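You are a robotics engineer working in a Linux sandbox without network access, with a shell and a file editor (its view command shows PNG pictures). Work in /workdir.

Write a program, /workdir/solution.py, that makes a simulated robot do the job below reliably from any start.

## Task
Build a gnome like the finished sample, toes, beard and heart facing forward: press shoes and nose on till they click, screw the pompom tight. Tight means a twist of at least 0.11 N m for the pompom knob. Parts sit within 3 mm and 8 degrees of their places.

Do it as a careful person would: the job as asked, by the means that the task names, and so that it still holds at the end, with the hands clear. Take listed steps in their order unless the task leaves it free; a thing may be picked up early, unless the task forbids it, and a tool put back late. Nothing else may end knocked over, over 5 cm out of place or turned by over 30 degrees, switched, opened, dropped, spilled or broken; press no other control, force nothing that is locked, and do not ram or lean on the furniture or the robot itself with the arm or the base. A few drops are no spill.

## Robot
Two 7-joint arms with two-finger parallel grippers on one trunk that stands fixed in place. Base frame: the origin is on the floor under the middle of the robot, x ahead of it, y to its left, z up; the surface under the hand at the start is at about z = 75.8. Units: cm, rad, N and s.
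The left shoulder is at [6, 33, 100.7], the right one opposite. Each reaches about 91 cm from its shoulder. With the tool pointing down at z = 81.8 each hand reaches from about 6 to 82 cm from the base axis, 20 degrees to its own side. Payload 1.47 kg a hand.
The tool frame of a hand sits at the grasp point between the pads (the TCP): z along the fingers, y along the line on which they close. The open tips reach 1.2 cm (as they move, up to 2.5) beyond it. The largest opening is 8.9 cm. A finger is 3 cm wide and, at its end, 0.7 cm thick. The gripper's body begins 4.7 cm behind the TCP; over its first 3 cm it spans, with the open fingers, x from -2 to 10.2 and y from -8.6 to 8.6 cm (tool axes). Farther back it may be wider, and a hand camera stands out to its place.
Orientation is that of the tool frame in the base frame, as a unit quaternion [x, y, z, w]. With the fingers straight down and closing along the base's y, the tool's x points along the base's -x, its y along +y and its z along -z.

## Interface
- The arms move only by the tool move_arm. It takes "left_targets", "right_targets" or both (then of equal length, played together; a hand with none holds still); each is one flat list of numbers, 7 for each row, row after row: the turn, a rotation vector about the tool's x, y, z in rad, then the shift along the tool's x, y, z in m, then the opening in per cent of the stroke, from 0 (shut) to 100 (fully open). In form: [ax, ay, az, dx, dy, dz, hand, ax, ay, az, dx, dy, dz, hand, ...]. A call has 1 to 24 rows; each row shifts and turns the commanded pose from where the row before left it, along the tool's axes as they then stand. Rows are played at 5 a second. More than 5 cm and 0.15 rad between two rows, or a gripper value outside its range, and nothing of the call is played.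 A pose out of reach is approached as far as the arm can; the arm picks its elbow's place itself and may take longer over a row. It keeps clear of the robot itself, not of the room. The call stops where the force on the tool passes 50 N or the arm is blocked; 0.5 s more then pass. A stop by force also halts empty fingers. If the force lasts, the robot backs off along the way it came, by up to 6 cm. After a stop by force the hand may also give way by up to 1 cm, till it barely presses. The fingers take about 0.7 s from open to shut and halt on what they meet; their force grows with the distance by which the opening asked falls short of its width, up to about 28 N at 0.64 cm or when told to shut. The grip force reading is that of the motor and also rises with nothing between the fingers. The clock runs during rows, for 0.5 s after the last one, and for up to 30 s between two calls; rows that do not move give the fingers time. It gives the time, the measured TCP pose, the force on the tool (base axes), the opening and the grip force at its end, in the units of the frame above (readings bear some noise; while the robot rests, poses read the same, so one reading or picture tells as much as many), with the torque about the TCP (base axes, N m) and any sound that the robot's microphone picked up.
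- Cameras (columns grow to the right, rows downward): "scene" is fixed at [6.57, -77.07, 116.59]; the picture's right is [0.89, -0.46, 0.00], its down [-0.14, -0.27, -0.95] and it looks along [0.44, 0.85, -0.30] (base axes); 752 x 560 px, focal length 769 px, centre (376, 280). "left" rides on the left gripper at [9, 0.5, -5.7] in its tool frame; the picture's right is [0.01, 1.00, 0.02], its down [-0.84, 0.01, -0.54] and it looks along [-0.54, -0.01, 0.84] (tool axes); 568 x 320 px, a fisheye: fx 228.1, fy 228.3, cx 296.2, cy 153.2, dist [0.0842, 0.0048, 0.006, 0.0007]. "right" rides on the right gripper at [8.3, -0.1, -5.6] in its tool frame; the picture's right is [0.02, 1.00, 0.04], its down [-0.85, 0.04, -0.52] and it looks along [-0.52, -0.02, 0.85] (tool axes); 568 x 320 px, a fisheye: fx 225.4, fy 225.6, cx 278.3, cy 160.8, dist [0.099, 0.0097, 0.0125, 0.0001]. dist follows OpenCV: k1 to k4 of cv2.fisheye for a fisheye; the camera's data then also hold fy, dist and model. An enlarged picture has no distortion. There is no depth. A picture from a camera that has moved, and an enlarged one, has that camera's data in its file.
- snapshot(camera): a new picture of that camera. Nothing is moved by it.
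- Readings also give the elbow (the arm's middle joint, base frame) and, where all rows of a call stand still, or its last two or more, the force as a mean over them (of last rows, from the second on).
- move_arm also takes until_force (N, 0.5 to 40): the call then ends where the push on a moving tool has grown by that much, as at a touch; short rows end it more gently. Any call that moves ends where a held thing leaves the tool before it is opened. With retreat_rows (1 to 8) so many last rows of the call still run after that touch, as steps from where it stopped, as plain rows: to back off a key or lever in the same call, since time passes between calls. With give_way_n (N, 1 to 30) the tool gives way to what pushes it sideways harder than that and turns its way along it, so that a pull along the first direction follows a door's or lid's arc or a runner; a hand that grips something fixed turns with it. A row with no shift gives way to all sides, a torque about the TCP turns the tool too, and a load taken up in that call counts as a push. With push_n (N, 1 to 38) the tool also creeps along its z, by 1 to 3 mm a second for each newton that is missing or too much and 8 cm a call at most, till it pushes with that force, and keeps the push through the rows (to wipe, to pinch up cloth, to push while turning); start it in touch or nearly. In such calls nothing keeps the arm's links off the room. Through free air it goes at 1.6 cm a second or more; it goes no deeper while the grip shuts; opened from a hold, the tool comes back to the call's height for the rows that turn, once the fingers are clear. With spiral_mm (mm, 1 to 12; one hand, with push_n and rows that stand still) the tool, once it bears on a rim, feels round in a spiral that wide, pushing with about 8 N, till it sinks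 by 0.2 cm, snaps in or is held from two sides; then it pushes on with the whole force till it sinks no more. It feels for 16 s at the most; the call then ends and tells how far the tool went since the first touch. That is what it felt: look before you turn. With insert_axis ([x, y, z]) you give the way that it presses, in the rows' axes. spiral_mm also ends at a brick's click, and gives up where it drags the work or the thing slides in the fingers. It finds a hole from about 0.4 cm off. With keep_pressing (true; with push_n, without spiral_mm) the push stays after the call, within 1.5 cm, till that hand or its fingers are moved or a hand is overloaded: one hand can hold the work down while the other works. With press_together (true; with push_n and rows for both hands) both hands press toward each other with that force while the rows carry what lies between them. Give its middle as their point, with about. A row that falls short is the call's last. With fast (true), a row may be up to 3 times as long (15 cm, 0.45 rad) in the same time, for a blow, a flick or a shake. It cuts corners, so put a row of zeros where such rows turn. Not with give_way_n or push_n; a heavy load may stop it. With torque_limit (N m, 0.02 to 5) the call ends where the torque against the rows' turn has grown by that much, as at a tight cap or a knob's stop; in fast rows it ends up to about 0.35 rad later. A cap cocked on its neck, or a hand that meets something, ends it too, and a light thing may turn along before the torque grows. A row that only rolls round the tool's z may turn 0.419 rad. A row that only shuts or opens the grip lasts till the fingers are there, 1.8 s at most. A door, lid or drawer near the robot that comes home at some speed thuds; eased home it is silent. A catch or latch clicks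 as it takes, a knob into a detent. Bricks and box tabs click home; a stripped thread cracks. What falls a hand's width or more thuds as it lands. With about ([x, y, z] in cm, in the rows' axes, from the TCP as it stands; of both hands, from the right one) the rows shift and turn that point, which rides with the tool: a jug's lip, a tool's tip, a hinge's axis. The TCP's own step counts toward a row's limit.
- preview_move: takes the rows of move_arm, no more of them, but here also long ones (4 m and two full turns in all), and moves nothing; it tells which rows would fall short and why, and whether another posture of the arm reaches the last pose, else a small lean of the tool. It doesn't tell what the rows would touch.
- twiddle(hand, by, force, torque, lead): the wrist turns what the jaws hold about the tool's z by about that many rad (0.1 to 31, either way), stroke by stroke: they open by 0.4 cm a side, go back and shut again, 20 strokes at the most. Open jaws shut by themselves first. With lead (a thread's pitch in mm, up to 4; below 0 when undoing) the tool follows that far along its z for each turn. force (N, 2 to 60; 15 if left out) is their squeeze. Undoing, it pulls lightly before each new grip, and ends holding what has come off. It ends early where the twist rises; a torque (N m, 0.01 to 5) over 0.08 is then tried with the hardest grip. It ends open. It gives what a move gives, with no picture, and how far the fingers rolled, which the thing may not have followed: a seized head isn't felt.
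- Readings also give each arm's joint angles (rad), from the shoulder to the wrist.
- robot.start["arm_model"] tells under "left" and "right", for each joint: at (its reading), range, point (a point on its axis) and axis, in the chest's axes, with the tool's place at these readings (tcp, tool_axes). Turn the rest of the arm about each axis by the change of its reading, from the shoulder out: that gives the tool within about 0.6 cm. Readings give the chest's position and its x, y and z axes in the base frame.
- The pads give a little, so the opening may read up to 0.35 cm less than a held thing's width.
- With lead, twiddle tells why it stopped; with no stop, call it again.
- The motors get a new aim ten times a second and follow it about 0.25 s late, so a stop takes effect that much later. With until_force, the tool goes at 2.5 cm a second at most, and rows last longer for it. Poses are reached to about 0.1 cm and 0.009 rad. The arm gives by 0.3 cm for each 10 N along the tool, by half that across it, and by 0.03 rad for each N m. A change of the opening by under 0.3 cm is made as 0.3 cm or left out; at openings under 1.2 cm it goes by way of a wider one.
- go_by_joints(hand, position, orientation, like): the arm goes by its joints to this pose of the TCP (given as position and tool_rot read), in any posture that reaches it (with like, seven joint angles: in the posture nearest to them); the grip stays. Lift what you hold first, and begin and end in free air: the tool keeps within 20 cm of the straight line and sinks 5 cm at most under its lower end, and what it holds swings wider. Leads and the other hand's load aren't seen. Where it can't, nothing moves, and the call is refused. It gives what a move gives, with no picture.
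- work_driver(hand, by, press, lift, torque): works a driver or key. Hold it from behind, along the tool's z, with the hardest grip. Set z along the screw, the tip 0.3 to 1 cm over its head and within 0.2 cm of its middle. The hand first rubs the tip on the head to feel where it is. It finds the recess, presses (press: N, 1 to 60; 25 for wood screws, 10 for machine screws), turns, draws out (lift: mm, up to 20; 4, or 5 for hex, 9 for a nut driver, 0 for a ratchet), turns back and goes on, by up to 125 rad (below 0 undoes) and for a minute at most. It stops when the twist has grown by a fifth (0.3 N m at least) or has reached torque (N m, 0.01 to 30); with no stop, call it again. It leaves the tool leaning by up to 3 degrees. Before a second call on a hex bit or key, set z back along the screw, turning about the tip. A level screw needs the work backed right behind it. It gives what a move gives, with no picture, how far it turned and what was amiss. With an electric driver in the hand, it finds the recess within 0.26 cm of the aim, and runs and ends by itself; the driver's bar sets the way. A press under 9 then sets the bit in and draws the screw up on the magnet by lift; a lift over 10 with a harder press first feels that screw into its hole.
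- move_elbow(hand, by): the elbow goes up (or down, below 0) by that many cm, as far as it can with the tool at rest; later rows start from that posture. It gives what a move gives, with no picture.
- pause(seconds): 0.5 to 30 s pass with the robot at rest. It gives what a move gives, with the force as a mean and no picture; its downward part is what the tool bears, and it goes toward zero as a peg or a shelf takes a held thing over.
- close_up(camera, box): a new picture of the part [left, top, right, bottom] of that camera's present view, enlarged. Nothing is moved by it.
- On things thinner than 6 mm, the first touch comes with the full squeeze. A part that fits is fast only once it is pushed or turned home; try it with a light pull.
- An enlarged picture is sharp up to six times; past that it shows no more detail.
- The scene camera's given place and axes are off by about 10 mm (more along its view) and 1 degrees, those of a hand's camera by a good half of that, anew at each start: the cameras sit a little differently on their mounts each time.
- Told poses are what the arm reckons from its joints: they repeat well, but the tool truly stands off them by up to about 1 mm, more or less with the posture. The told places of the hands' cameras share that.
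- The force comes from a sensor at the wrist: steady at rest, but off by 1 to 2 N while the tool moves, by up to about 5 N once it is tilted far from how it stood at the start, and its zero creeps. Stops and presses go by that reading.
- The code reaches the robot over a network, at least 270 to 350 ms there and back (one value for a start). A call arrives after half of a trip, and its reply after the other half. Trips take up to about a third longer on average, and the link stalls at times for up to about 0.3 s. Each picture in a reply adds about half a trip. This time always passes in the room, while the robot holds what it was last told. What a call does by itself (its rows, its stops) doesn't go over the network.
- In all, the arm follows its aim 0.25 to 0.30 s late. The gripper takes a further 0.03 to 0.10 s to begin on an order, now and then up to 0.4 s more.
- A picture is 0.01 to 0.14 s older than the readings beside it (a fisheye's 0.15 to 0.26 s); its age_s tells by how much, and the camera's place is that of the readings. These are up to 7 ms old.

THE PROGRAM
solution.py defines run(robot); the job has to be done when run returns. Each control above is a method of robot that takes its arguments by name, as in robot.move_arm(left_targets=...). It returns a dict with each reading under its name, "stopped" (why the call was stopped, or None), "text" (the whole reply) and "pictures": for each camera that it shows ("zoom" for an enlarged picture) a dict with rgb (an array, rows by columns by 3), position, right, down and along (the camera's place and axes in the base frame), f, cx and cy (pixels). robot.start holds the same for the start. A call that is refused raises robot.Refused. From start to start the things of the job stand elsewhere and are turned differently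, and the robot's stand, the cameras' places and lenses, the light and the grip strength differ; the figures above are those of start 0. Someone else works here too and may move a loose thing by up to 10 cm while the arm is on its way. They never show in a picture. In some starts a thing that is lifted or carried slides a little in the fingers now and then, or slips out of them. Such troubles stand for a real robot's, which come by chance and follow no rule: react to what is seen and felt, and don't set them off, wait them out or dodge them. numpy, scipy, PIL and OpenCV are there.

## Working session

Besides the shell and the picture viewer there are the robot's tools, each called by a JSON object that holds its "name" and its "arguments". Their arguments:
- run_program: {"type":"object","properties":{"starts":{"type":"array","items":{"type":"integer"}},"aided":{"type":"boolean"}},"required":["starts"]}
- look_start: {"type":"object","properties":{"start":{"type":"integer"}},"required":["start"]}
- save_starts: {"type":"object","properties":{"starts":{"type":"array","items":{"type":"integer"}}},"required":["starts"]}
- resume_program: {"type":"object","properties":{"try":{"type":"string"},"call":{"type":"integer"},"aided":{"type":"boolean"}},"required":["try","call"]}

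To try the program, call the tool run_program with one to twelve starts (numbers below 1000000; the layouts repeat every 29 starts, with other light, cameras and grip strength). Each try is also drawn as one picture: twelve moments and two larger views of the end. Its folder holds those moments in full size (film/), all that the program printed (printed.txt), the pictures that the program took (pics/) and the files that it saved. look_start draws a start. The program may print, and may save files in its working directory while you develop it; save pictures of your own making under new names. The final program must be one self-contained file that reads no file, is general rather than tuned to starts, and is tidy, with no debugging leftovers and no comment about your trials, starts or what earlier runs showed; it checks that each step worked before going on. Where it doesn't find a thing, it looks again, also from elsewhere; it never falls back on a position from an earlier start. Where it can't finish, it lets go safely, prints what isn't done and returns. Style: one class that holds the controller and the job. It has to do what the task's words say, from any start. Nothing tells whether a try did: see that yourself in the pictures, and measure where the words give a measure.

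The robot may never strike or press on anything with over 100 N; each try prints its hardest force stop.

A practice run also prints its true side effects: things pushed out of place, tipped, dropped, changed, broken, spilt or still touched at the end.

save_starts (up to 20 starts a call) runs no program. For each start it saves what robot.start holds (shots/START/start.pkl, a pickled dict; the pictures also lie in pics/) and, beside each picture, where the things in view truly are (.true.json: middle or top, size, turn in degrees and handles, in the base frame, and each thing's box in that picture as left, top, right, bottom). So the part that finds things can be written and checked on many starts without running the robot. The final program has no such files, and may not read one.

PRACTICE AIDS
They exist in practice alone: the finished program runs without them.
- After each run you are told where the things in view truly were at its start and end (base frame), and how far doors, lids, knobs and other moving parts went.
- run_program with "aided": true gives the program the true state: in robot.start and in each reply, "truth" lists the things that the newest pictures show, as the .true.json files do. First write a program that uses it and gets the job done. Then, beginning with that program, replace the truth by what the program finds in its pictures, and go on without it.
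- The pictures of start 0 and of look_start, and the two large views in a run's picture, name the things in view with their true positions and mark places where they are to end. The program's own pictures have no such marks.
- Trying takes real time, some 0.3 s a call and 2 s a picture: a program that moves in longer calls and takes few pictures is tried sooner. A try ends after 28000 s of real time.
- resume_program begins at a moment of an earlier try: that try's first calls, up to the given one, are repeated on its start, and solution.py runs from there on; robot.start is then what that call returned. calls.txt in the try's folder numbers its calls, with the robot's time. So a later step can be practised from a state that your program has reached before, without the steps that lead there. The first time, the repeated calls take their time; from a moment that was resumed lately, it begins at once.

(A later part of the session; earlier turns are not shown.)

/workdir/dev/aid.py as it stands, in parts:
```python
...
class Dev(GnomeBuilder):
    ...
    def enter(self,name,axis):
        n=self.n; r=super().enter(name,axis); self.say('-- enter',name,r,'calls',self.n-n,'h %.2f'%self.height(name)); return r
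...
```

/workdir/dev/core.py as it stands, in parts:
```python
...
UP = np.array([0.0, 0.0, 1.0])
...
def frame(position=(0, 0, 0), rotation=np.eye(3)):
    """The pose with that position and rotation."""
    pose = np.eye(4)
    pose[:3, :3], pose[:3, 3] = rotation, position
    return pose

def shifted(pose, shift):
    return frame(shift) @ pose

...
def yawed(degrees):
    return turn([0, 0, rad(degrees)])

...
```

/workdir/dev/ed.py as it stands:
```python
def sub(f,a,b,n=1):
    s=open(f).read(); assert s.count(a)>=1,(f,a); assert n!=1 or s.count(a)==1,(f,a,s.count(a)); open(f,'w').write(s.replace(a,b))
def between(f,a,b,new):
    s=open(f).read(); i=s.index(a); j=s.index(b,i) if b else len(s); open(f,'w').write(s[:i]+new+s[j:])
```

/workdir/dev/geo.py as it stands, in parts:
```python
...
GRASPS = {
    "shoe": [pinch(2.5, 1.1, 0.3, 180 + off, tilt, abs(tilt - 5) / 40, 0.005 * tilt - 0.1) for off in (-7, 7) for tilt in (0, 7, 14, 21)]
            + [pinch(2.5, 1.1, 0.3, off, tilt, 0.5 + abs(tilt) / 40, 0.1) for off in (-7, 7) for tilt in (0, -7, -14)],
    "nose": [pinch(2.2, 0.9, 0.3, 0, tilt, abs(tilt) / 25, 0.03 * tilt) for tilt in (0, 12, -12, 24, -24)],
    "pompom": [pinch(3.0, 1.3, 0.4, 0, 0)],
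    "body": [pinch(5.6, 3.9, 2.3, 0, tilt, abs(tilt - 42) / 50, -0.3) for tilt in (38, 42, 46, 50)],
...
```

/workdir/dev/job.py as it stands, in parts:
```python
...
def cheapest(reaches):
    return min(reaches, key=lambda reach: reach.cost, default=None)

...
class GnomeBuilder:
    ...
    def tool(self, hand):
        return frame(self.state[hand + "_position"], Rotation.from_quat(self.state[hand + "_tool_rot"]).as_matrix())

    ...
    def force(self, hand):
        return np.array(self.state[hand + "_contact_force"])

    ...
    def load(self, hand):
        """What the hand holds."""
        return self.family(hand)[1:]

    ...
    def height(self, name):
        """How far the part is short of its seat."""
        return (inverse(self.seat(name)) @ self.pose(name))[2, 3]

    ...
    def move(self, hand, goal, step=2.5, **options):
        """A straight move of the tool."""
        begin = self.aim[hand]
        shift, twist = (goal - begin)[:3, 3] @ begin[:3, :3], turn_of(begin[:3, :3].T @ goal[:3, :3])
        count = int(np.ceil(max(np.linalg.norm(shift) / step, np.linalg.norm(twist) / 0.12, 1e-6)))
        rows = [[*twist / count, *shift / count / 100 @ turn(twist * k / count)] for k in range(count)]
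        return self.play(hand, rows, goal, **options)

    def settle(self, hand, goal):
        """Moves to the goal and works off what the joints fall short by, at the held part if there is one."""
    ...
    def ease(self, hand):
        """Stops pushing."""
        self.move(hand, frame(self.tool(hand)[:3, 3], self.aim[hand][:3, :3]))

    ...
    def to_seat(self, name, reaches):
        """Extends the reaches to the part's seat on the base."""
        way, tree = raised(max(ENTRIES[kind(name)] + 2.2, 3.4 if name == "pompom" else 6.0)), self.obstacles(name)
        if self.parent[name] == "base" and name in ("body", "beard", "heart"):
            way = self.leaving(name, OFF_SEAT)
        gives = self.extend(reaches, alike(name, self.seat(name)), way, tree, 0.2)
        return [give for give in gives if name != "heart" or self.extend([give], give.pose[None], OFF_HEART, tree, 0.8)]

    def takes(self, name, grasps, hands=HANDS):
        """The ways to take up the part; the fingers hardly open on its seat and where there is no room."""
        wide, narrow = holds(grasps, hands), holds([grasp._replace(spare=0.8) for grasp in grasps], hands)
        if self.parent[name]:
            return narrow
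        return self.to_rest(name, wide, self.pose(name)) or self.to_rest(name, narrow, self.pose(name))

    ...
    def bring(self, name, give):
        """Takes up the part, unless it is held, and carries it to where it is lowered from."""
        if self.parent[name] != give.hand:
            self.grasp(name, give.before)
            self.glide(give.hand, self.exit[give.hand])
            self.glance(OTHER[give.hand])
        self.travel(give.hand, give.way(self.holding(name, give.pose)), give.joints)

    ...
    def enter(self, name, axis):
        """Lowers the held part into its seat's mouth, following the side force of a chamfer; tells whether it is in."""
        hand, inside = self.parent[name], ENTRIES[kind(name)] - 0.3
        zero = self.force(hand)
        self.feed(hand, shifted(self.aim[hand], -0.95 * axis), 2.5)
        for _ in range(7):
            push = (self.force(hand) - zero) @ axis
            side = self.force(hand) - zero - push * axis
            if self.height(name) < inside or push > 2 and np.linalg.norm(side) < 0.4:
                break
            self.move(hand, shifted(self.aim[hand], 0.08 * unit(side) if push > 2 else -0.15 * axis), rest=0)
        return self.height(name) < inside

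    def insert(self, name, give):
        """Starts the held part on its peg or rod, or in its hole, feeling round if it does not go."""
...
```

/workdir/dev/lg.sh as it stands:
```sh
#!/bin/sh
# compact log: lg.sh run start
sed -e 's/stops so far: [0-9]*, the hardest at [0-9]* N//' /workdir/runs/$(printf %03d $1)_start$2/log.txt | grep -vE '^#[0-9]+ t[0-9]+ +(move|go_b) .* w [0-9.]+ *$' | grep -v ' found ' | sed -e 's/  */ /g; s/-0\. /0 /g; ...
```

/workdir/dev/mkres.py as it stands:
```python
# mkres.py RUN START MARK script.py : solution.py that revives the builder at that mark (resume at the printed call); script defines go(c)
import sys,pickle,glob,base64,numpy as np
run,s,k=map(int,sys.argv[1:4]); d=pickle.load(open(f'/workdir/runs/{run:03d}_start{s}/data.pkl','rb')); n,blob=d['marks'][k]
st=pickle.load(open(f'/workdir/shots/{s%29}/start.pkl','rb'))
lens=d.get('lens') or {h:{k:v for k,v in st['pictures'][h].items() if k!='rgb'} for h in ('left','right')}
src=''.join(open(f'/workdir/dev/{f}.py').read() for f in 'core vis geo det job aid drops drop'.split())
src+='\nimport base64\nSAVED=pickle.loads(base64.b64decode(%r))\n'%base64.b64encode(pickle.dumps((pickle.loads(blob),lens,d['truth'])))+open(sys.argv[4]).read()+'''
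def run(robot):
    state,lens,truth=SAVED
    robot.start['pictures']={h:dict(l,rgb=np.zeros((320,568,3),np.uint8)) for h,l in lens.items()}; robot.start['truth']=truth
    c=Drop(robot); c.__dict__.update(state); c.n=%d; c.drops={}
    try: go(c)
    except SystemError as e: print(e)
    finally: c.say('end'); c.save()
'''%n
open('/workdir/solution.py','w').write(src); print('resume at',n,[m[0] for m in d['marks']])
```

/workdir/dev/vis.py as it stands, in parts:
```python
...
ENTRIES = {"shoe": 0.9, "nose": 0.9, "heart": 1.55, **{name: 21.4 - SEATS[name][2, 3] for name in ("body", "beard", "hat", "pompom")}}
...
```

{"name": "run_program", "arguments": {"starts": [512,513,514,515,516,517], "aided": true}}

```text
start 512: the program ran to its end; ended at 2614 s after 1584 calls; force stops 0; side effects: none; picture: runs/059_start512/film.png
truly, at the start (base frame, cm): log slice base middle [40.2, -8.3, 86.3], turned -152.0 degrees; gnome body middle [45.5, -41.3, 78.9], turned -177.0 degrees; gnome beard middle [44.1, 12.3, 81.5], turned -97.0 degrees; gnome hat middle [35.8, -30.5, 80.0], turned -170.0 degrees; heart pick middle [25.2, 16.0, 76.2], turned 132.0 degrees; gnome shoe middle [30.7, 3.8, 76.6], turned 132.0 degrees; gnome shoe middle [36.0, 11.5, 76.6], turned -122.0 degrees; gnome nose middle [31.6, -19.8, 76.6], turned -50.0 degrees; pompom knob middle [44.1, -26.3, 76.9], turned 29.0 degrees; finished sample gnome middle [42.8, 31.1, 87.1], turned -76.0 degrees; drying stand middle [44.4, 9.8, 79.7], turned -83.0 degrees; loose rose head middle [58.3, -29.2, 77.8], turned -107.0 degrees; loose rose head middle [60.2, -18.6, 77.8], turned -58.0 degrees; sample sign middle [30.1, 30.7, 77.6], turned -116.0 degrees; small wooden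 heart middle [55.5, -6.4, 76.5], turned 88.0 degrees; pliers middle [61.9, 15.5, 76.6], turned 137.0 degrees
truly, at the end (base frame, cm): log slice base middle [40.1, -8.4, 86.3], turned -151.0 degrees; gnome body middle [40.3, -8.5, 81.1], turned 82.0 degrees; gnome beard middle [40.1, -8.0, 83.5], turned -152.0 degrees; gnome hat middle [40.3, -8.5, 91.4], turned -127.0 degrees; heart pick middle [34.9, -10.5, 82.1], turned -153.0 degrees; gnome shoe middle [39.4, -2.9, 78.8], turned -150.0 degrees; gnome shoe middle [36.0, -4.8, 78.8], turned -151.0 degrees; gnome nose middle [38.4, -4.9, 85.9], turned 28.0 degrees; pompom knob middle [39.3, -21.4, 73.5], turned -142.0 degrees; finished sample gnome middle [42.8, 31.1, 87.1], turned -76.0 degrees; heat tool switch middle [46.1, 54.4, 81.1], slid to -0.0 (shut 0.0, open 1.3); sample sign middle [30.1, 30.7, 77.6], turned -116.0 degrees; craft heat tool middle [47.7, 51.9, 78.3], turned -57.0 degrees; silicone finger cap middle [53.8, 57.8, 77.4], turned 99.0 degrees; spare floral wire middle [55.6, -50.2, 76.0]
truly, parts that move: heat tool switch slides from 0 (shut) to 13 (open) mm: -0 at the start, -0 to -0 on the way, -0 at the end
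pompom: the pompom slipped out
pompom: cannot find: pompom
pompom: cannot find: pompom
not done: pompom

start 513: the program ran to its end; ended at 2304 s after 1391 calls; force stops 0; side effects: none; picture: runs/059_start513/film.png
truly, at the start (base frame, cm): log slice base middle [48.9, 6.8, 86.9], turned 0.0 degrees; gnome body middle [48.0, -17.6, 79.5], turned -62.0 degrees; gnome beard middle [46.3, 32.4, 82.2], turned -63.0 degrees; gnome hat middle [49.6, -7.7, 80.6], turned 115.0 degrees; heart pick middle [34.0, 30.5, 76.8], turned -76.0 degrees; gnome shoe middle [37.0, 2.1, 77.3], turned 103.0 degrees; gnome shoe middle [36.6, 6.2, 77.3], turned -85.0 degrees; gnome nose middle [38.4, 13.2, 77.2], turned -156.0 degrees; pompom knob middle [36.2, 19.4, 77.6], turned 97.0 degrees; finished sample gnome middle [40.5, 45.8, 87.7], turned -61.0 degrees; heat tool switch middle [37.4, 67.0, 81.7], slid to -0.0 (shut 0.0, open 1.3); craft heat tool middle [36.2, 64.3, 78.9], turned -112.0 degrees; sample sign middle [27.1, 39.2, 78.2], turned -76.0 degrees; drying stand middle [46.9, 30.0, 80.3], turned -78.0 degrees; small enamel cup middle [63.5, 57.2, 79.3], turned 104.0 degrees; pliers middle [55.4, 35.0, 77.3], turned 108.0 degrees
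truly, at the end (base frame, cm): log slice base middle [49.1, 6.8, 86.9], turned 1.0 degrees; gnome body middle [49.0, 7.0, 81.7], turned 166.0 degrees; gnome beard middle [49.1, 6.4, 84.2], turned 2.0 degrees; gnome hat middle [49.1, 7.0, 92.0], turned 61.0 degrees; heart pick middle [54.5, 5.8, 82.8], turned -178.0 degrees; gnome shoe middle [47.1, 1.7, 79.5], turned 1.0 degrees; gnome shoe middle [51.1, 1.7, 79.5], turned 2.0 degrees; gnome nose middle [49.2, 2.9, 86.5], turned -178.0 degrees; pompom knob middle [49.0, 7.0, 97.8], turned 67.0 degrees; finished sample gnome middle [40.5, 45.8, 87.7], turned -61.0 degrees; sample sign middle [27.1, 39.2, 78.2], turned -76.0 degrees; heat tool switch middle [37.4, 67.0, 81.7], slid to -0.0 (shut 0.0, open 1.3); craft heat tool middle [36.2, 64.3, 78.9], turned -112.0 degrees; drying stand middle [46.9, 30.1, 80.3], turned -78.0 degrees; pliers middle [55.4, 35.0, 77.3], turned 108.0 degrees
truly, parts that move: heat tool switch slides from 0 (shut) to 13 (open) mm: -0 at the start, -0 to -0 on the way, -0 at the end
shoe2: something is in the left arm's way
heart: the heart slipped out
heart: the heart slipped out
hat: the hat slipped out
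the gnome is built

start 514: the program ran to its end; ended at 1526 s after 944 calls; force stops 0; side effects: none; picture: runs/059_start514/film.png
truly, at the start (base frame, cm): log slice base middle [43.8, -9.0, 86.6], turned 113.0 degrees; gnome body middle [27.5, -14.1, 79.2], turned -43.0 degrees; gnome beard middle [43.9, 21.7, 81.9], turned -66.0 degrees; gnome hat middle [45.2, -33.4, 80.3], turned -141.0 degrees; heart pick middle [39.6, 6.6, 76.5], turned -117.0 degrees; gnome shoe middle [38.5, -28.3, 77.0], turned -135.0 degrees; gnome shoe middle [33.2, -6.5, 77.0], turned 67.0 degrees; gnome nose middle [35.5, -23.5, 76.9], turned -31.0 degrees; pompom knob middle [29.4, 9.3, 77.3], turned 79.0 degrees; drying stand middle [45.0, 19.5, 80.0], turned -66.0 degrees; loose rose head middle [58.2, -14.8, 78.1], turned -71.0 degrees; loose rose head middle [57.1, -24.2, 78.1], turned -92.0 degrees; finished sample gnome middle [40.7, 35.2, 87.4], turned -79.0 degrees; sample sign middle [30.2, 27.1, 77.9], turned -56.0 degrees; small wooden heart middle [59.1, -3.9, 76.8], turned 23.0 degrees; hot glue stick middle [61.2, 14.7, 76.8], turned 84.0 degrees
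truly, at the end (base frame, cm): log slice base middle [43.9, -9.1, 86.6], turned 115.0 degrees; gnome body middle [43.9, -9.4, 81.4], turned -6.0 degrees; gnome beard middle [44.4, -9.1, 83.9], turned 116.0 degrees; gnome hat middle [43.9, -9.3, 91.7], turned 168.0 degrees; heart pick middle [42.1, -3.7, 82.5], turned 116.0 degrees; gnome shoe middle [49.4, -8.8, 79.2], turned 115.0 degrees; gnome shoe middle [47.7, -5.2, 79.2], turned 114.0 degrees; gnome nose middle [47.6, -7.6, 86.2], turned -64.0 degrees; pompom knob middle [43.9, -9.3, 97.5], turned 29.0 degrees; finished sample gnome middle [40.7, 35.2, 87.4], turned -79.0 degrees; sample sign middle [30.2, 27.1, 77.9], turned -56.0 degrees; heat tool switch middle [41.9, 63.4, 81.4], slid to 0.0 (shut 0.0, open 1.3); craft heat tool middle [40.1, 60.9, 78.6], turned -126.0 degrees; spare floral wire middle [54.2, -47.9, 76.2]
truly, parts that move: heat tool switch slides from 0 (shut) to 13 (open) mm: 0 at the start, 0 to 0 on the way, 0 at the end
the gnome is built

start 515: the program ran to its end; ended at 1945 s after 1259 calls; force stops 0; side effects: none; picture: runs/059_start515/film.png
truly, at the start (base frame, cm): log slice base middle [62.7, -1.2, 87.3], turned -111.0 degrees; gnome body middle [46.9, -31.6, 79.9], turned 35.0 degrees; gnome beard middle [67.4, 25.8, 82.6], turned -95.0 degrees; gnome hat middle [65.4, -28.7, 81.0], turned 146.0 degrees; heart pick middle [60.4, 14.1, 77.2], turned -119.0 degrees; gnome shoe middle [57.9, -14.2, 77.7], turned 144.0 degrees; gnome shoe middle [56.2, -28.9, 77.7], turned 154.0 degrees; gnome nose middle [57.4, 31.2, 77.6], turned -6.0 degrees; pompom knob middle [52.8, 3.9, 78.0], turned 4.0 degrees; sample sign middle [58.8,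 42.2, 78.6], turned -87.0 degrees; drying stand middle [67.3, 23.3, 80.7], turned -95.0 degrees; spare floral wire middle [69.5, -39.6, 77.0]; finished sample gnome middle [71.2, 41.6, 88.1], turned -85.0 degrees
truly, at the end (base frame, cm): log slice base middle [62.3, -0.9, 87.3], turned -112.0 degrees; gnome body middle [62.4, -0.8, 82.1], turned -29.0 degrees; gnome beard middle [61.9, -0.6, 84.6], turned -113.0 degrees; gnome hat middle [62.5, -0.8, 92.4], turned -133.0 degrees; heart pick middle [59.2, -5.8, 83.2], turned 67.0 degrees; gnome shoe middle [56.9, -0.8, 79.9], turned -111.0 degrees; gnome shoe middle [58.4, 2.9, 79.9], turned -112.0 degrees; gnome nose middle [58.7, 0.7, 86.9], turned -113.0 degrees; pompom knob middle [62.5, -0.9, 98.2], turned -6.0 degrees; sample sign middle [58.8, 42.2, 78.6], turned -87.0 degrees
truly, parts that move: heat tool switch slides from 0 (shut) to 13 (open) mm: 0 at the start, 0 to 0 on the way, 0 at the end
shoe1: missed the shoe
the gnome is built

start 516: the program ran to its end; ended at 1781 s after 1098 calls; force stops 0; side effects: none; picture: runs/059_start516/film.png
truly, at the start (base frame, cm): log slice base middle [49.9, -1.4, 86.3], turned 175.0 degrees; gnome body middle [47.5, -25.2, 78.9], turned 140.0 degrees; gnome beard middle [60.7, 18.3, 81.6], turned -115.0 degrees; gnome hat middle [43.9, -36.5, 80.0], turned 17.0 degrees; heart pick middle [53.0, -16.7, 76.2], turned -77.0 degrees; gnome shoe middle [53.5, -27.4, 76.7], turned -52.0 degrees; gnome shoe middle [42.7, -10.6, 76.7], turned 139.0 degrees; gnome nose middle [61.0, -7.1, 76.6], turned 139.0 degrees; pompom knob middle [50.6, 13.4, 77.0], turned 12.0 degrees; sample sign middle [49.0, 30.2, 77.6], turned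 -62.0 degrees; drying stand middle [59.7, 16.0, 79.7], turned -115.0 degrees; finished sample gnome middle [58.9, 35.2, 87.1], turned -77.0 degrees; loose rose head middle [70.4, -23.5, 77.8], turned -114.0 degrees; small wooden heart middle [68.7, -7.3, 76.5], turned 40.0 degrees; loose rose head middle [72.0, -15.1, 77.8], turned -64.0 degrees; loose rose head middle [75.9, -33.4, 77.8], turned -154.0 degrees
truly, at the end (base frame, cm): log slice base middle [50.0, -1.3, 86.3], turned -179.0 degrees; gnome body middle [50.1, -1.3, 81.1], turned -83.0 degrees; gnome beard middle [50.0, -0.9, 83.6], turned -178.0 degrees; gnome hat middle [50.1, -1.4, 91.4], turned 33.0 degrees; heart pick middle [44.6, -0.5, 82.2], turned -177.0 degrees; gnome shoe middle [48.0, 3.8, 78.9], turned 179.0 degrees; gnome shoe middle [52.0, 3.8, 78.9], turned 179.0 degrees; gnome nose middle [49.9, 2.6, 85.9], turned -178.0 degrees; pompom knob middle [50.1, -1.4, 97.2], turned -8.0 degrees; sample sign middle [49.0, 30.2, 77.6], turned -62.0 degrees; finished sample gnome middle [58.9, 35.2, 87.1], turned -77.0 degrees
truly, parts that move: heat tool switch slides from 0 (shut) to 13 (open) mm: -0 at the start, -0 to -0 on the way, -0 at the end
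shoe2: missed the shoe
the gnome is built

start 517: the program ran to its end; ended at 1542 s after 995 calls; force stops 0; side effects: none; picture: runs/059_start517/film.png
truly, at the start (base frame, cm): log slice base middle [48.4, -11.6, 87.3], turned -114.0 degrees; gnome body middle [53.6, -35.4, 79.9], turned 5.0 degrees; gnome beard middle [65.4, 10.3, 82.6], turned -136.0 degrees; gnome hat middle [39.3, -37.1, 81.0], turned 68.0 degrees; heart pick middle [53.1, 17.8, 77.2], turned -79.0 degrees; gnome shoe middle [46.2, -25.4, 77.7], turned -17.0 degrees; gnome shoe middle [65.2, -13.9, 77.7], turned 123.0 degrees; gnome nose middle [60.1, -10.5, 77.6], turned -114.0 degrees; pompom knob middle [58.3, -17.0, 78.0], turned -116.0 degrees; sample sign middle [56.7, 28.2, 78.6], turned -139.0 degrees; drying stand middle [63.7, 8.5, 80.7], turned -136.0 degrees; finished sample gnome middle [69.1, 24.1, 88.1], turned -94.0 degrees; loose rose head middle [65.9, -34.7, 78.8], turned -113.0 degrees; loose rose head middle [70.3, -25.9, 78.8], turned -126.0 degrees; pliers middle [80.7, 5.4, 77.7], turned 116.0 degrees
truly, at the end (base frame, cm): log slice base middle [48.5, -11.5, 87.3], turned -109.0 degrees; gnome body middle [48.5, -11.5, 82.1], turned -31.0 degrees; gnome beard middle [48.0, -11.3, 84.6], turned -109.0 degrees; gnome hat middle [48.6, -11.5, 92.4], turned 151.0 degrees; heart pick middle [45.9, -16.2, 83.2], turned -110.0 degrees; gnome shoe middle [43.0, -11.7, 79.9], turned -109.0 degrees; gnome shoe middle [44.3, -7.9, 79.9], turned -111.0 degrees; gnome nose middle [44.7, -10.1, 86.9], turned 71.0 degrees; pompom knob middle [48.6, -11.5, 98.2], turned -122.0 degrees
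truly, parts that move: heat tool switch slides from 0 (shut) to 13 (open) mm: -0 at the start, -0 to -0 on the way, -0 at the end
the gnome is built
```

```bash
cd /workdir/dev; cp old/final_b.py ../solution.py; for s in 512 513 514 515 516 517; do echo $s $(grep "\-\- enter" ../runs/059_start$s/log.txt | awk '{print substr($5,1,3),substr($6,1,1),$8,$10";"}'); done; ./lg.sh 59 513 | grep -m1 -B9 "in the left" | cut -c1-190; ./lg.sh 59 512 | grep -m1 -B4 "slipped" | cut -c1-150; grep -l leant ../runs/05[89]*/log.txt
```

```text
512 sho T 5 0.27; sho T 5 0.26; bod T 5 18.48; nos T 5 0.43; bea T 5 11.93; hea F 4 1.56; hea T 5 0.91; hat T 5 9.27;
513 sho T 5 0.31; sho T 5 0.45; bod T 5 18.60; nos T 5 0.26; bea T 5 11.91; hea T 5 0.95; hat T 5 9.34; pom T 5 0.83;
514 sho T 5 0.17; sho T 5 0.20; bod T 5 18.54; nos T 5 0.26; bea T 5 11.98; hea T 5 0.92; hat T 5 9.30; pom T 5 0.62;
515 sho T 5 0.22; sho T 4 0.59; bod T 5 18.51; nos T 5 0.23; bea T 5 11.99; hea F 8 1.57; hea F 4 1.56; hea F 9 1.56; hea F 10 1.52; hea F 10 1.54; hea F 3 1.52; hea F 7 1.54; hea T 5 0.94; hat T 5 9.40; pom T 5 0.68;
516 sho T 5 0.20; sho T 5 0.24; bod T 5 18.48; nos T 5 0.32; bea T 5 11.95; hea T 5 0.86; hat T 5 9.33; pom T 5 0.68;
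517 sho T 5 0.39; sho T 5 0.32; bod T 5 18.63; nos T 4 0.59; bea T 5 11.98; hea T 5 0.90; hat T 5 9.36; pom T 4 0.82;
#148 t260 inspect
#162 t287 fit7 base None [48.82 6.89 76.27] -89.9 d [0.02 -0.01 -0.03] [0 0.1 0] sup 0.95 len 85 err [-0.1 0.2 0.1] 0
#162 t287 fit8 shoe1 base [50.82 2.29 78.47] -89.3 d [0 -0.01 0] [0 0 0.6] sup 0.92 len 29 err [0 0 0.] -0
#162 t287 == shoe2
#172 t303 fit9 shoe2 None [36.4 1.94 76.21] 12.9 d [0 -0.1 0.05] [0 0 -0.1] sup 0.85 len 30 err [0 0 -0.] -0
#174 t308 move l [36.84 2.05 81.02] F [-0.6, 0.1, -0.4] tw 0.01 w 4.33 stopped in row 7 (left hand): the force on the tool changed by as much as was asked; the commanded 
#175 t309 move l [36.87 2.02 81.06] F [-0.6, 0.4, 1.5] tw -0.04 w 4.33 stopped in row 2 (left hand): the force on the tool changed by as much as was asked; the commanded 
#176 t311 move l [36.89 2.04 80.99] F [0.0, 0.0, -0.2] tw -0.01 w 4.33 stopped in row 2 (left hand): the force on the tool changed by as much as was asked; the commanded 
#177 t312 move l [36.79 1.99 80.82] F [0.0, 0.0, -0.4] tw -0.01 w 4.33 stopped in row 2 (left hand): the force on the tool changed by as much as was asked; the commanded 
#177 t312 !! something is in the left arm's way
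#714 t1164 grip r [44.18 -26.24 78.42] F [-0.4, -0.1, 0.1] tw -0.00 w 2.88 G 28.2 tilt 0
#715 t1164 fit105 pompom right [44.19 -26.22 75.57] -164.9 d [-0.01 -0.02 -0.02] [0 0 0.1] sup 0.95 len 7 err [0.1 0.1 0]
#717 t1168 fit106 base None [40.28 -8.32 75.74] 119.2 d [0.15 -0.04 0.17] [-0.1 -0.1 0] sup 0.87 len 141 err [0.2 0 0.2] 0
#718 t1170 go_b r [44.97 -20.4 90.6] F [-0.5, -0.2, -0.1] tw -0.00 w 0.0 heard: thud stopped (right hand): the held thing left the tool; the commanded
#718 t1170 !! the pompom slipped outgrep: warning: stray \ before -
grep: warning: stray \ before -
grep: warning: stray \ before -
grep: warning: stray \ before -
grep: warning: stray \ before -
grep: warning: stray \ before -
```

```bash
cd /workdir/dev; cat > x_creep.py <<'EOF'

def go(c):
    name='pompom'; give=cheapest(c.to_seat(name,c.takes(name,GRASPS[name]))); c.bring(name,give); c.insert(name,give)
    hand=give.hand; c.ease(hand); low=c.tool(hand); top=shifted(frame(low[:3,3],c.aim[hand][:3,:3]),(ENTRIES[name]+0.3-c.height(name))*UP)
    for r,a in [(0.18,0),(0.18,120),(0.18,240),(0.28,60),(0.28,180),(0.28,300),(0.4,30),(0.4,210)]:
        c.move(hand,shifted(c.aim[hand],0.9*UP)); c.settle(hand,shifted(top,yawed(a)@(r,0,0))); n=c.n; p=(c.tool(hand)-low)[:2,3]
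        ok=c.enter(name,UP); print(r,a,p.round(2),'->',(c.tool(hand)-low)[:2,3].round(2),ok,c.n-n,'h %.2f'%c.height(name),c.force(hand))
EOF
python - <<'EOF'
import pickle
d=pickle.load(open('/workdir/runs/059_start514/data.pkl','rb')); print([m[0] for m in d['marks']])
EOF
grep "==" ../runs/059_start514/log.txt | tail -2; python mkres.py 59 514 -1 x_creep.py
```

```text
[98, 181, 250, 313, 425, 487, 573, 630, 904]
#630 t1054 == pompom
#904 t1453 == heart
resume at 904 [98, 181, 250, 313, 425, 487, 573, 630, 904]
```

```bash
cd /workdir/dev; ./lg.sh 59 514 | grep "heart" | tail -12 | cut -c1-150; python mkres.py 59 514 -2 x_creep.py
```

```text
#528 t882 fit71 heart right [42.18 -3.83 78.78] -155.6 d [0.03 0.03 -0.14] [0.2 0.3 -0.7] sup 0.92 len 20 err [-0.1 0 -0.1] -180
#532 t882 fit72 heart right [42.28 -3.85 78.94] -155.7 d [-0.05 0.09 0.02] [0.6 0.3 -0.8] sup 0.91 len 39 err [0 0 0.1] -180
#540 t895 -- enter heart True calls 5 h 0.92
#542 t895 fit73 heart right [42.27 -3.75 77.47] -155.3 d [-0.04 -0.06 0.01] [-0.6 0.1 -0.2] sup 0.93 len 25 err [0.1 0 0.1] 180
#573 t953 fit77 heart base [42.23 -3.84 76.58] -154.6 d [0.01 -0.05 0.03] [-0.8 -2.2 0.2] sup 0.90 len 47 err [0.1 -0.1 0] -180
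#630 t1054 fit91 heart base [42.19 -3.85 76.56] -155.0 d [0.03 -0.01 -0.04] [0.4 -0.2 -0.2] sup 0.93 len 41 err [0 -0.1 0] 180
#904 t1453 fit114 heart base [42.37 -3.92 76.59] -161.9 d [-0.05 -0.05 0] [0.2 2.6 -8.] sup 0.96 len 36 err [0.1 -0.1 0] -180
#904 t1453 == heart
#914 t1480 fit118 heart base [42.21 -3.83 76.57] 18.3 d [-0.08 0.19 -0.02] [0.1 0.1 0.2] sup 0.93 len 37 err [-0.1 0 0] 0
#919 t1486 fit119 heart left [42.21 -3.81 76.57] 17.7 d [0 0.02 0] [0.1 0 -0.6] sup 0.94 len 6 err [-0.1 0 0] -0
#920 t1486 fit120 heart left [42.21 -3.81 76.56] 17.7 d [0 0 -0.] [0 0 0.] sup 0.96 len 6 err [-0.1 0 0] -0
#944 t1526 fit125 heart base [42.4 -3.91 76.6] 26.0 d [0.06 0.03 0.01] [-1.8 -2.1 0] sup 0.96 len 37 err [0 -0.1 0] -0
resume at 630 [98, 181, 250, 313, 425, 487, 573, 630, 904]
```

{"name": "resume_program", "arguments": {"try": "059_start514", "call": 630, "aided": true}}

```text
start 514: the program ran to its end; ended at 1202 s after 119 calls; force stops 0; side effects: gnome bobble is still touched; picture: runs/060_start514/film.png
truly, at the start (base frame, cm): log slice base middle [43.8, -9.0, 86.6], turned 113.0 degrees; gnome body middle [27.5, -14.1, 79.2], turned -43.0 degrees; gnome beard middle [43.9, 21.7, 81.9], turned -66.0 degrees; gnome hat middle [45.2, -33.4, 80.3], turned -141.0 degrees; heart pick middle [39.6, 6.6, 76.5], turned -117.0 degrees; gnome shoe middle [38.5, -28.3, 77.0], turned -135.0 degrees; gnome shoe middle [33.2, -6.5, 77.0], turned 67.0 degrees; gnome nose middle [35.5, -23.5, 76.9], turned -31.0 degrees; pompom knob middle [29.4, 9.3, 77.3], turned 79.0 degrees; drying stand middle [45.0, 19.5, 80.0], turned -66.0 degrees; loose rose head middle [58.2, -14.8, 78.1], turned -71.0 degrees; loose rose head middle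 [57.1, -24.2, 78.1], turned -92.0 degrees; finished sample gnome middle [40.7, 35.2, 87.4], turned -79.0 degrees; sample sign middle [30.2, 27.1, 77.9], turned -56.0 degrees; small wooden heart middle [59.1, -3.9, 76.8], turned 23.0 degrees; hot glue stick middle [61.2, 14.7, 76.8], turned 84.0 degrees
truly, at the end (base frame, cm): log slice base middle [43.8, -9.1, 86.6], turned 115.0 degrees; gnome body middle [43.8, -9.3, 81.4], turned -7.0 degrees; gnome beard middle [44.3, -9.0, 83.9], turned 115.0 degrees; gnome hat middle [43.7, -9.3, 91.7], turned 168.0 degrees; heart pick middle [42.2, -3.5, 82.5], turned 114.0 degrees; gnome shoe middle [49.3, -8.9, 79.2], turned 114.0 degrees; gnome shoe middle [47.7, -5.2, 79.2], turned 113.0 degrees; gnome nose middle [47.5, -7.5, 86.2], turned -65.0 degrees; pompom knob middle [43.4, -9.4, 98.7], turned 43.0 degrees; loose rose head middle [58.2, -14.8, 78.1], turned -71.0 degrees; small wooden heart middle [59.1, -3.9, 76.8], turned 23.0 degrees; loose rose head middle [57.1, -24.2, 78.1], turned -92.0 degrees; hot glue stick middle [57.9, 4.3, 76.8], turned 139.0 degrees; small wooden heart middle [66.3, -6.3, 76.8], turned 131.0 degrees; finished sample gnome middle [40.7, 35.2, 87.4], turned -79.0 degrees; loose rose head middle [64.9, -27.4, 78.1], turned -152.0 degrees
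truly, parts that move: heat tool switch slides from 0 (shut) to 13 (open) mm: 0 at the start, 0 to 0 on the way, 0 at the end
0.18 0 [ 0.17 -0.02] -> [ 0.06 -0.05] True 4 h 0.90 [ 0.5  1.  -0.1]
0.18 120 [-0.1   0.14] -> [0.08 0.06] True 6 h 0.87 [ 0.2  0.3 -0.2]
0.18 240 [-0.1  -0.15] -> [-0.22 -0.15] False 8 h 1.16 [0.3 0.4 5.4]
0.28 60 [0.17 0.2 ] -> [0.23 0.26] False 10 h 1.17 [0.2 1.1 3.9]
0.28 180 [-0.3  -0.05] -> [-0.36  0.06] False 2 h 1.17 [-0.5  0.1  2.6]
0.28 300 [ 0.08 -0.26] -> [ 0.07 -0.26] False 10 h 1.18 [-0.1  1.3  5.2]
0.4 30 [0.37 0.21] -> [0.39 0.23] False 5 h 1.17 [-0.6  0.   3.8]
0.4 210 [-0.37 -0.14] -> [-0.29 -0.2 ] False 10 h 1.16 [ 1.1 -1.   3.3]
```

```bash
cd /workdir/dev; python - <<'EOF'
from ed import *
sub('job.py','if self.height(name) < inside or push > 2','if self.height(name) < inside - 0.15 or push > 2')
EOF
OMP_NUM_THREADS=1 python -u mock.py 5 2>&1 | tail -1; python final.py; python t_unused.py; cp ../solution.py old/final_c.py; wc -l ../solution.py; python -c "import sys; sys.path.insert(0,'/workdir'); import solution; print('ok')"
```

```text
5 sho:l0.4>1.1 t21 P21 sho:r0.4>1.0 t21 P21 bod:r0.0>0.2 bea:l0.2>0.7 nos:r0.0>0.0 t-0 P0 [>-0.1]B bea:l0.0>0.1' hea:l0.3>1.5' hat:r0.0>1.0 pom:r0.0>0.0 steady 457 calls 46s
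2079 lines
unused ['GnomeBuilder', '__init__', 'build']
nodoc ['unit', 'turn', 'turn_of', 'shifted', 'yawed', 'yaw_of', 'cross', 'moved', 'turned', 'disc', 'block', 'cheapest', 'misses', 'placed', '__init__', 'tool', 'joints', 'width', 'force', 'missing', 'others', 'pieces', 'seat', 'on_stand', 'grip', 'clear']
undefined set()
2078 ../solution.py
ok
```

```bash
cd /workdir; cmp solution.py dev/old/final_c.py && echo same
```

```text
same
```

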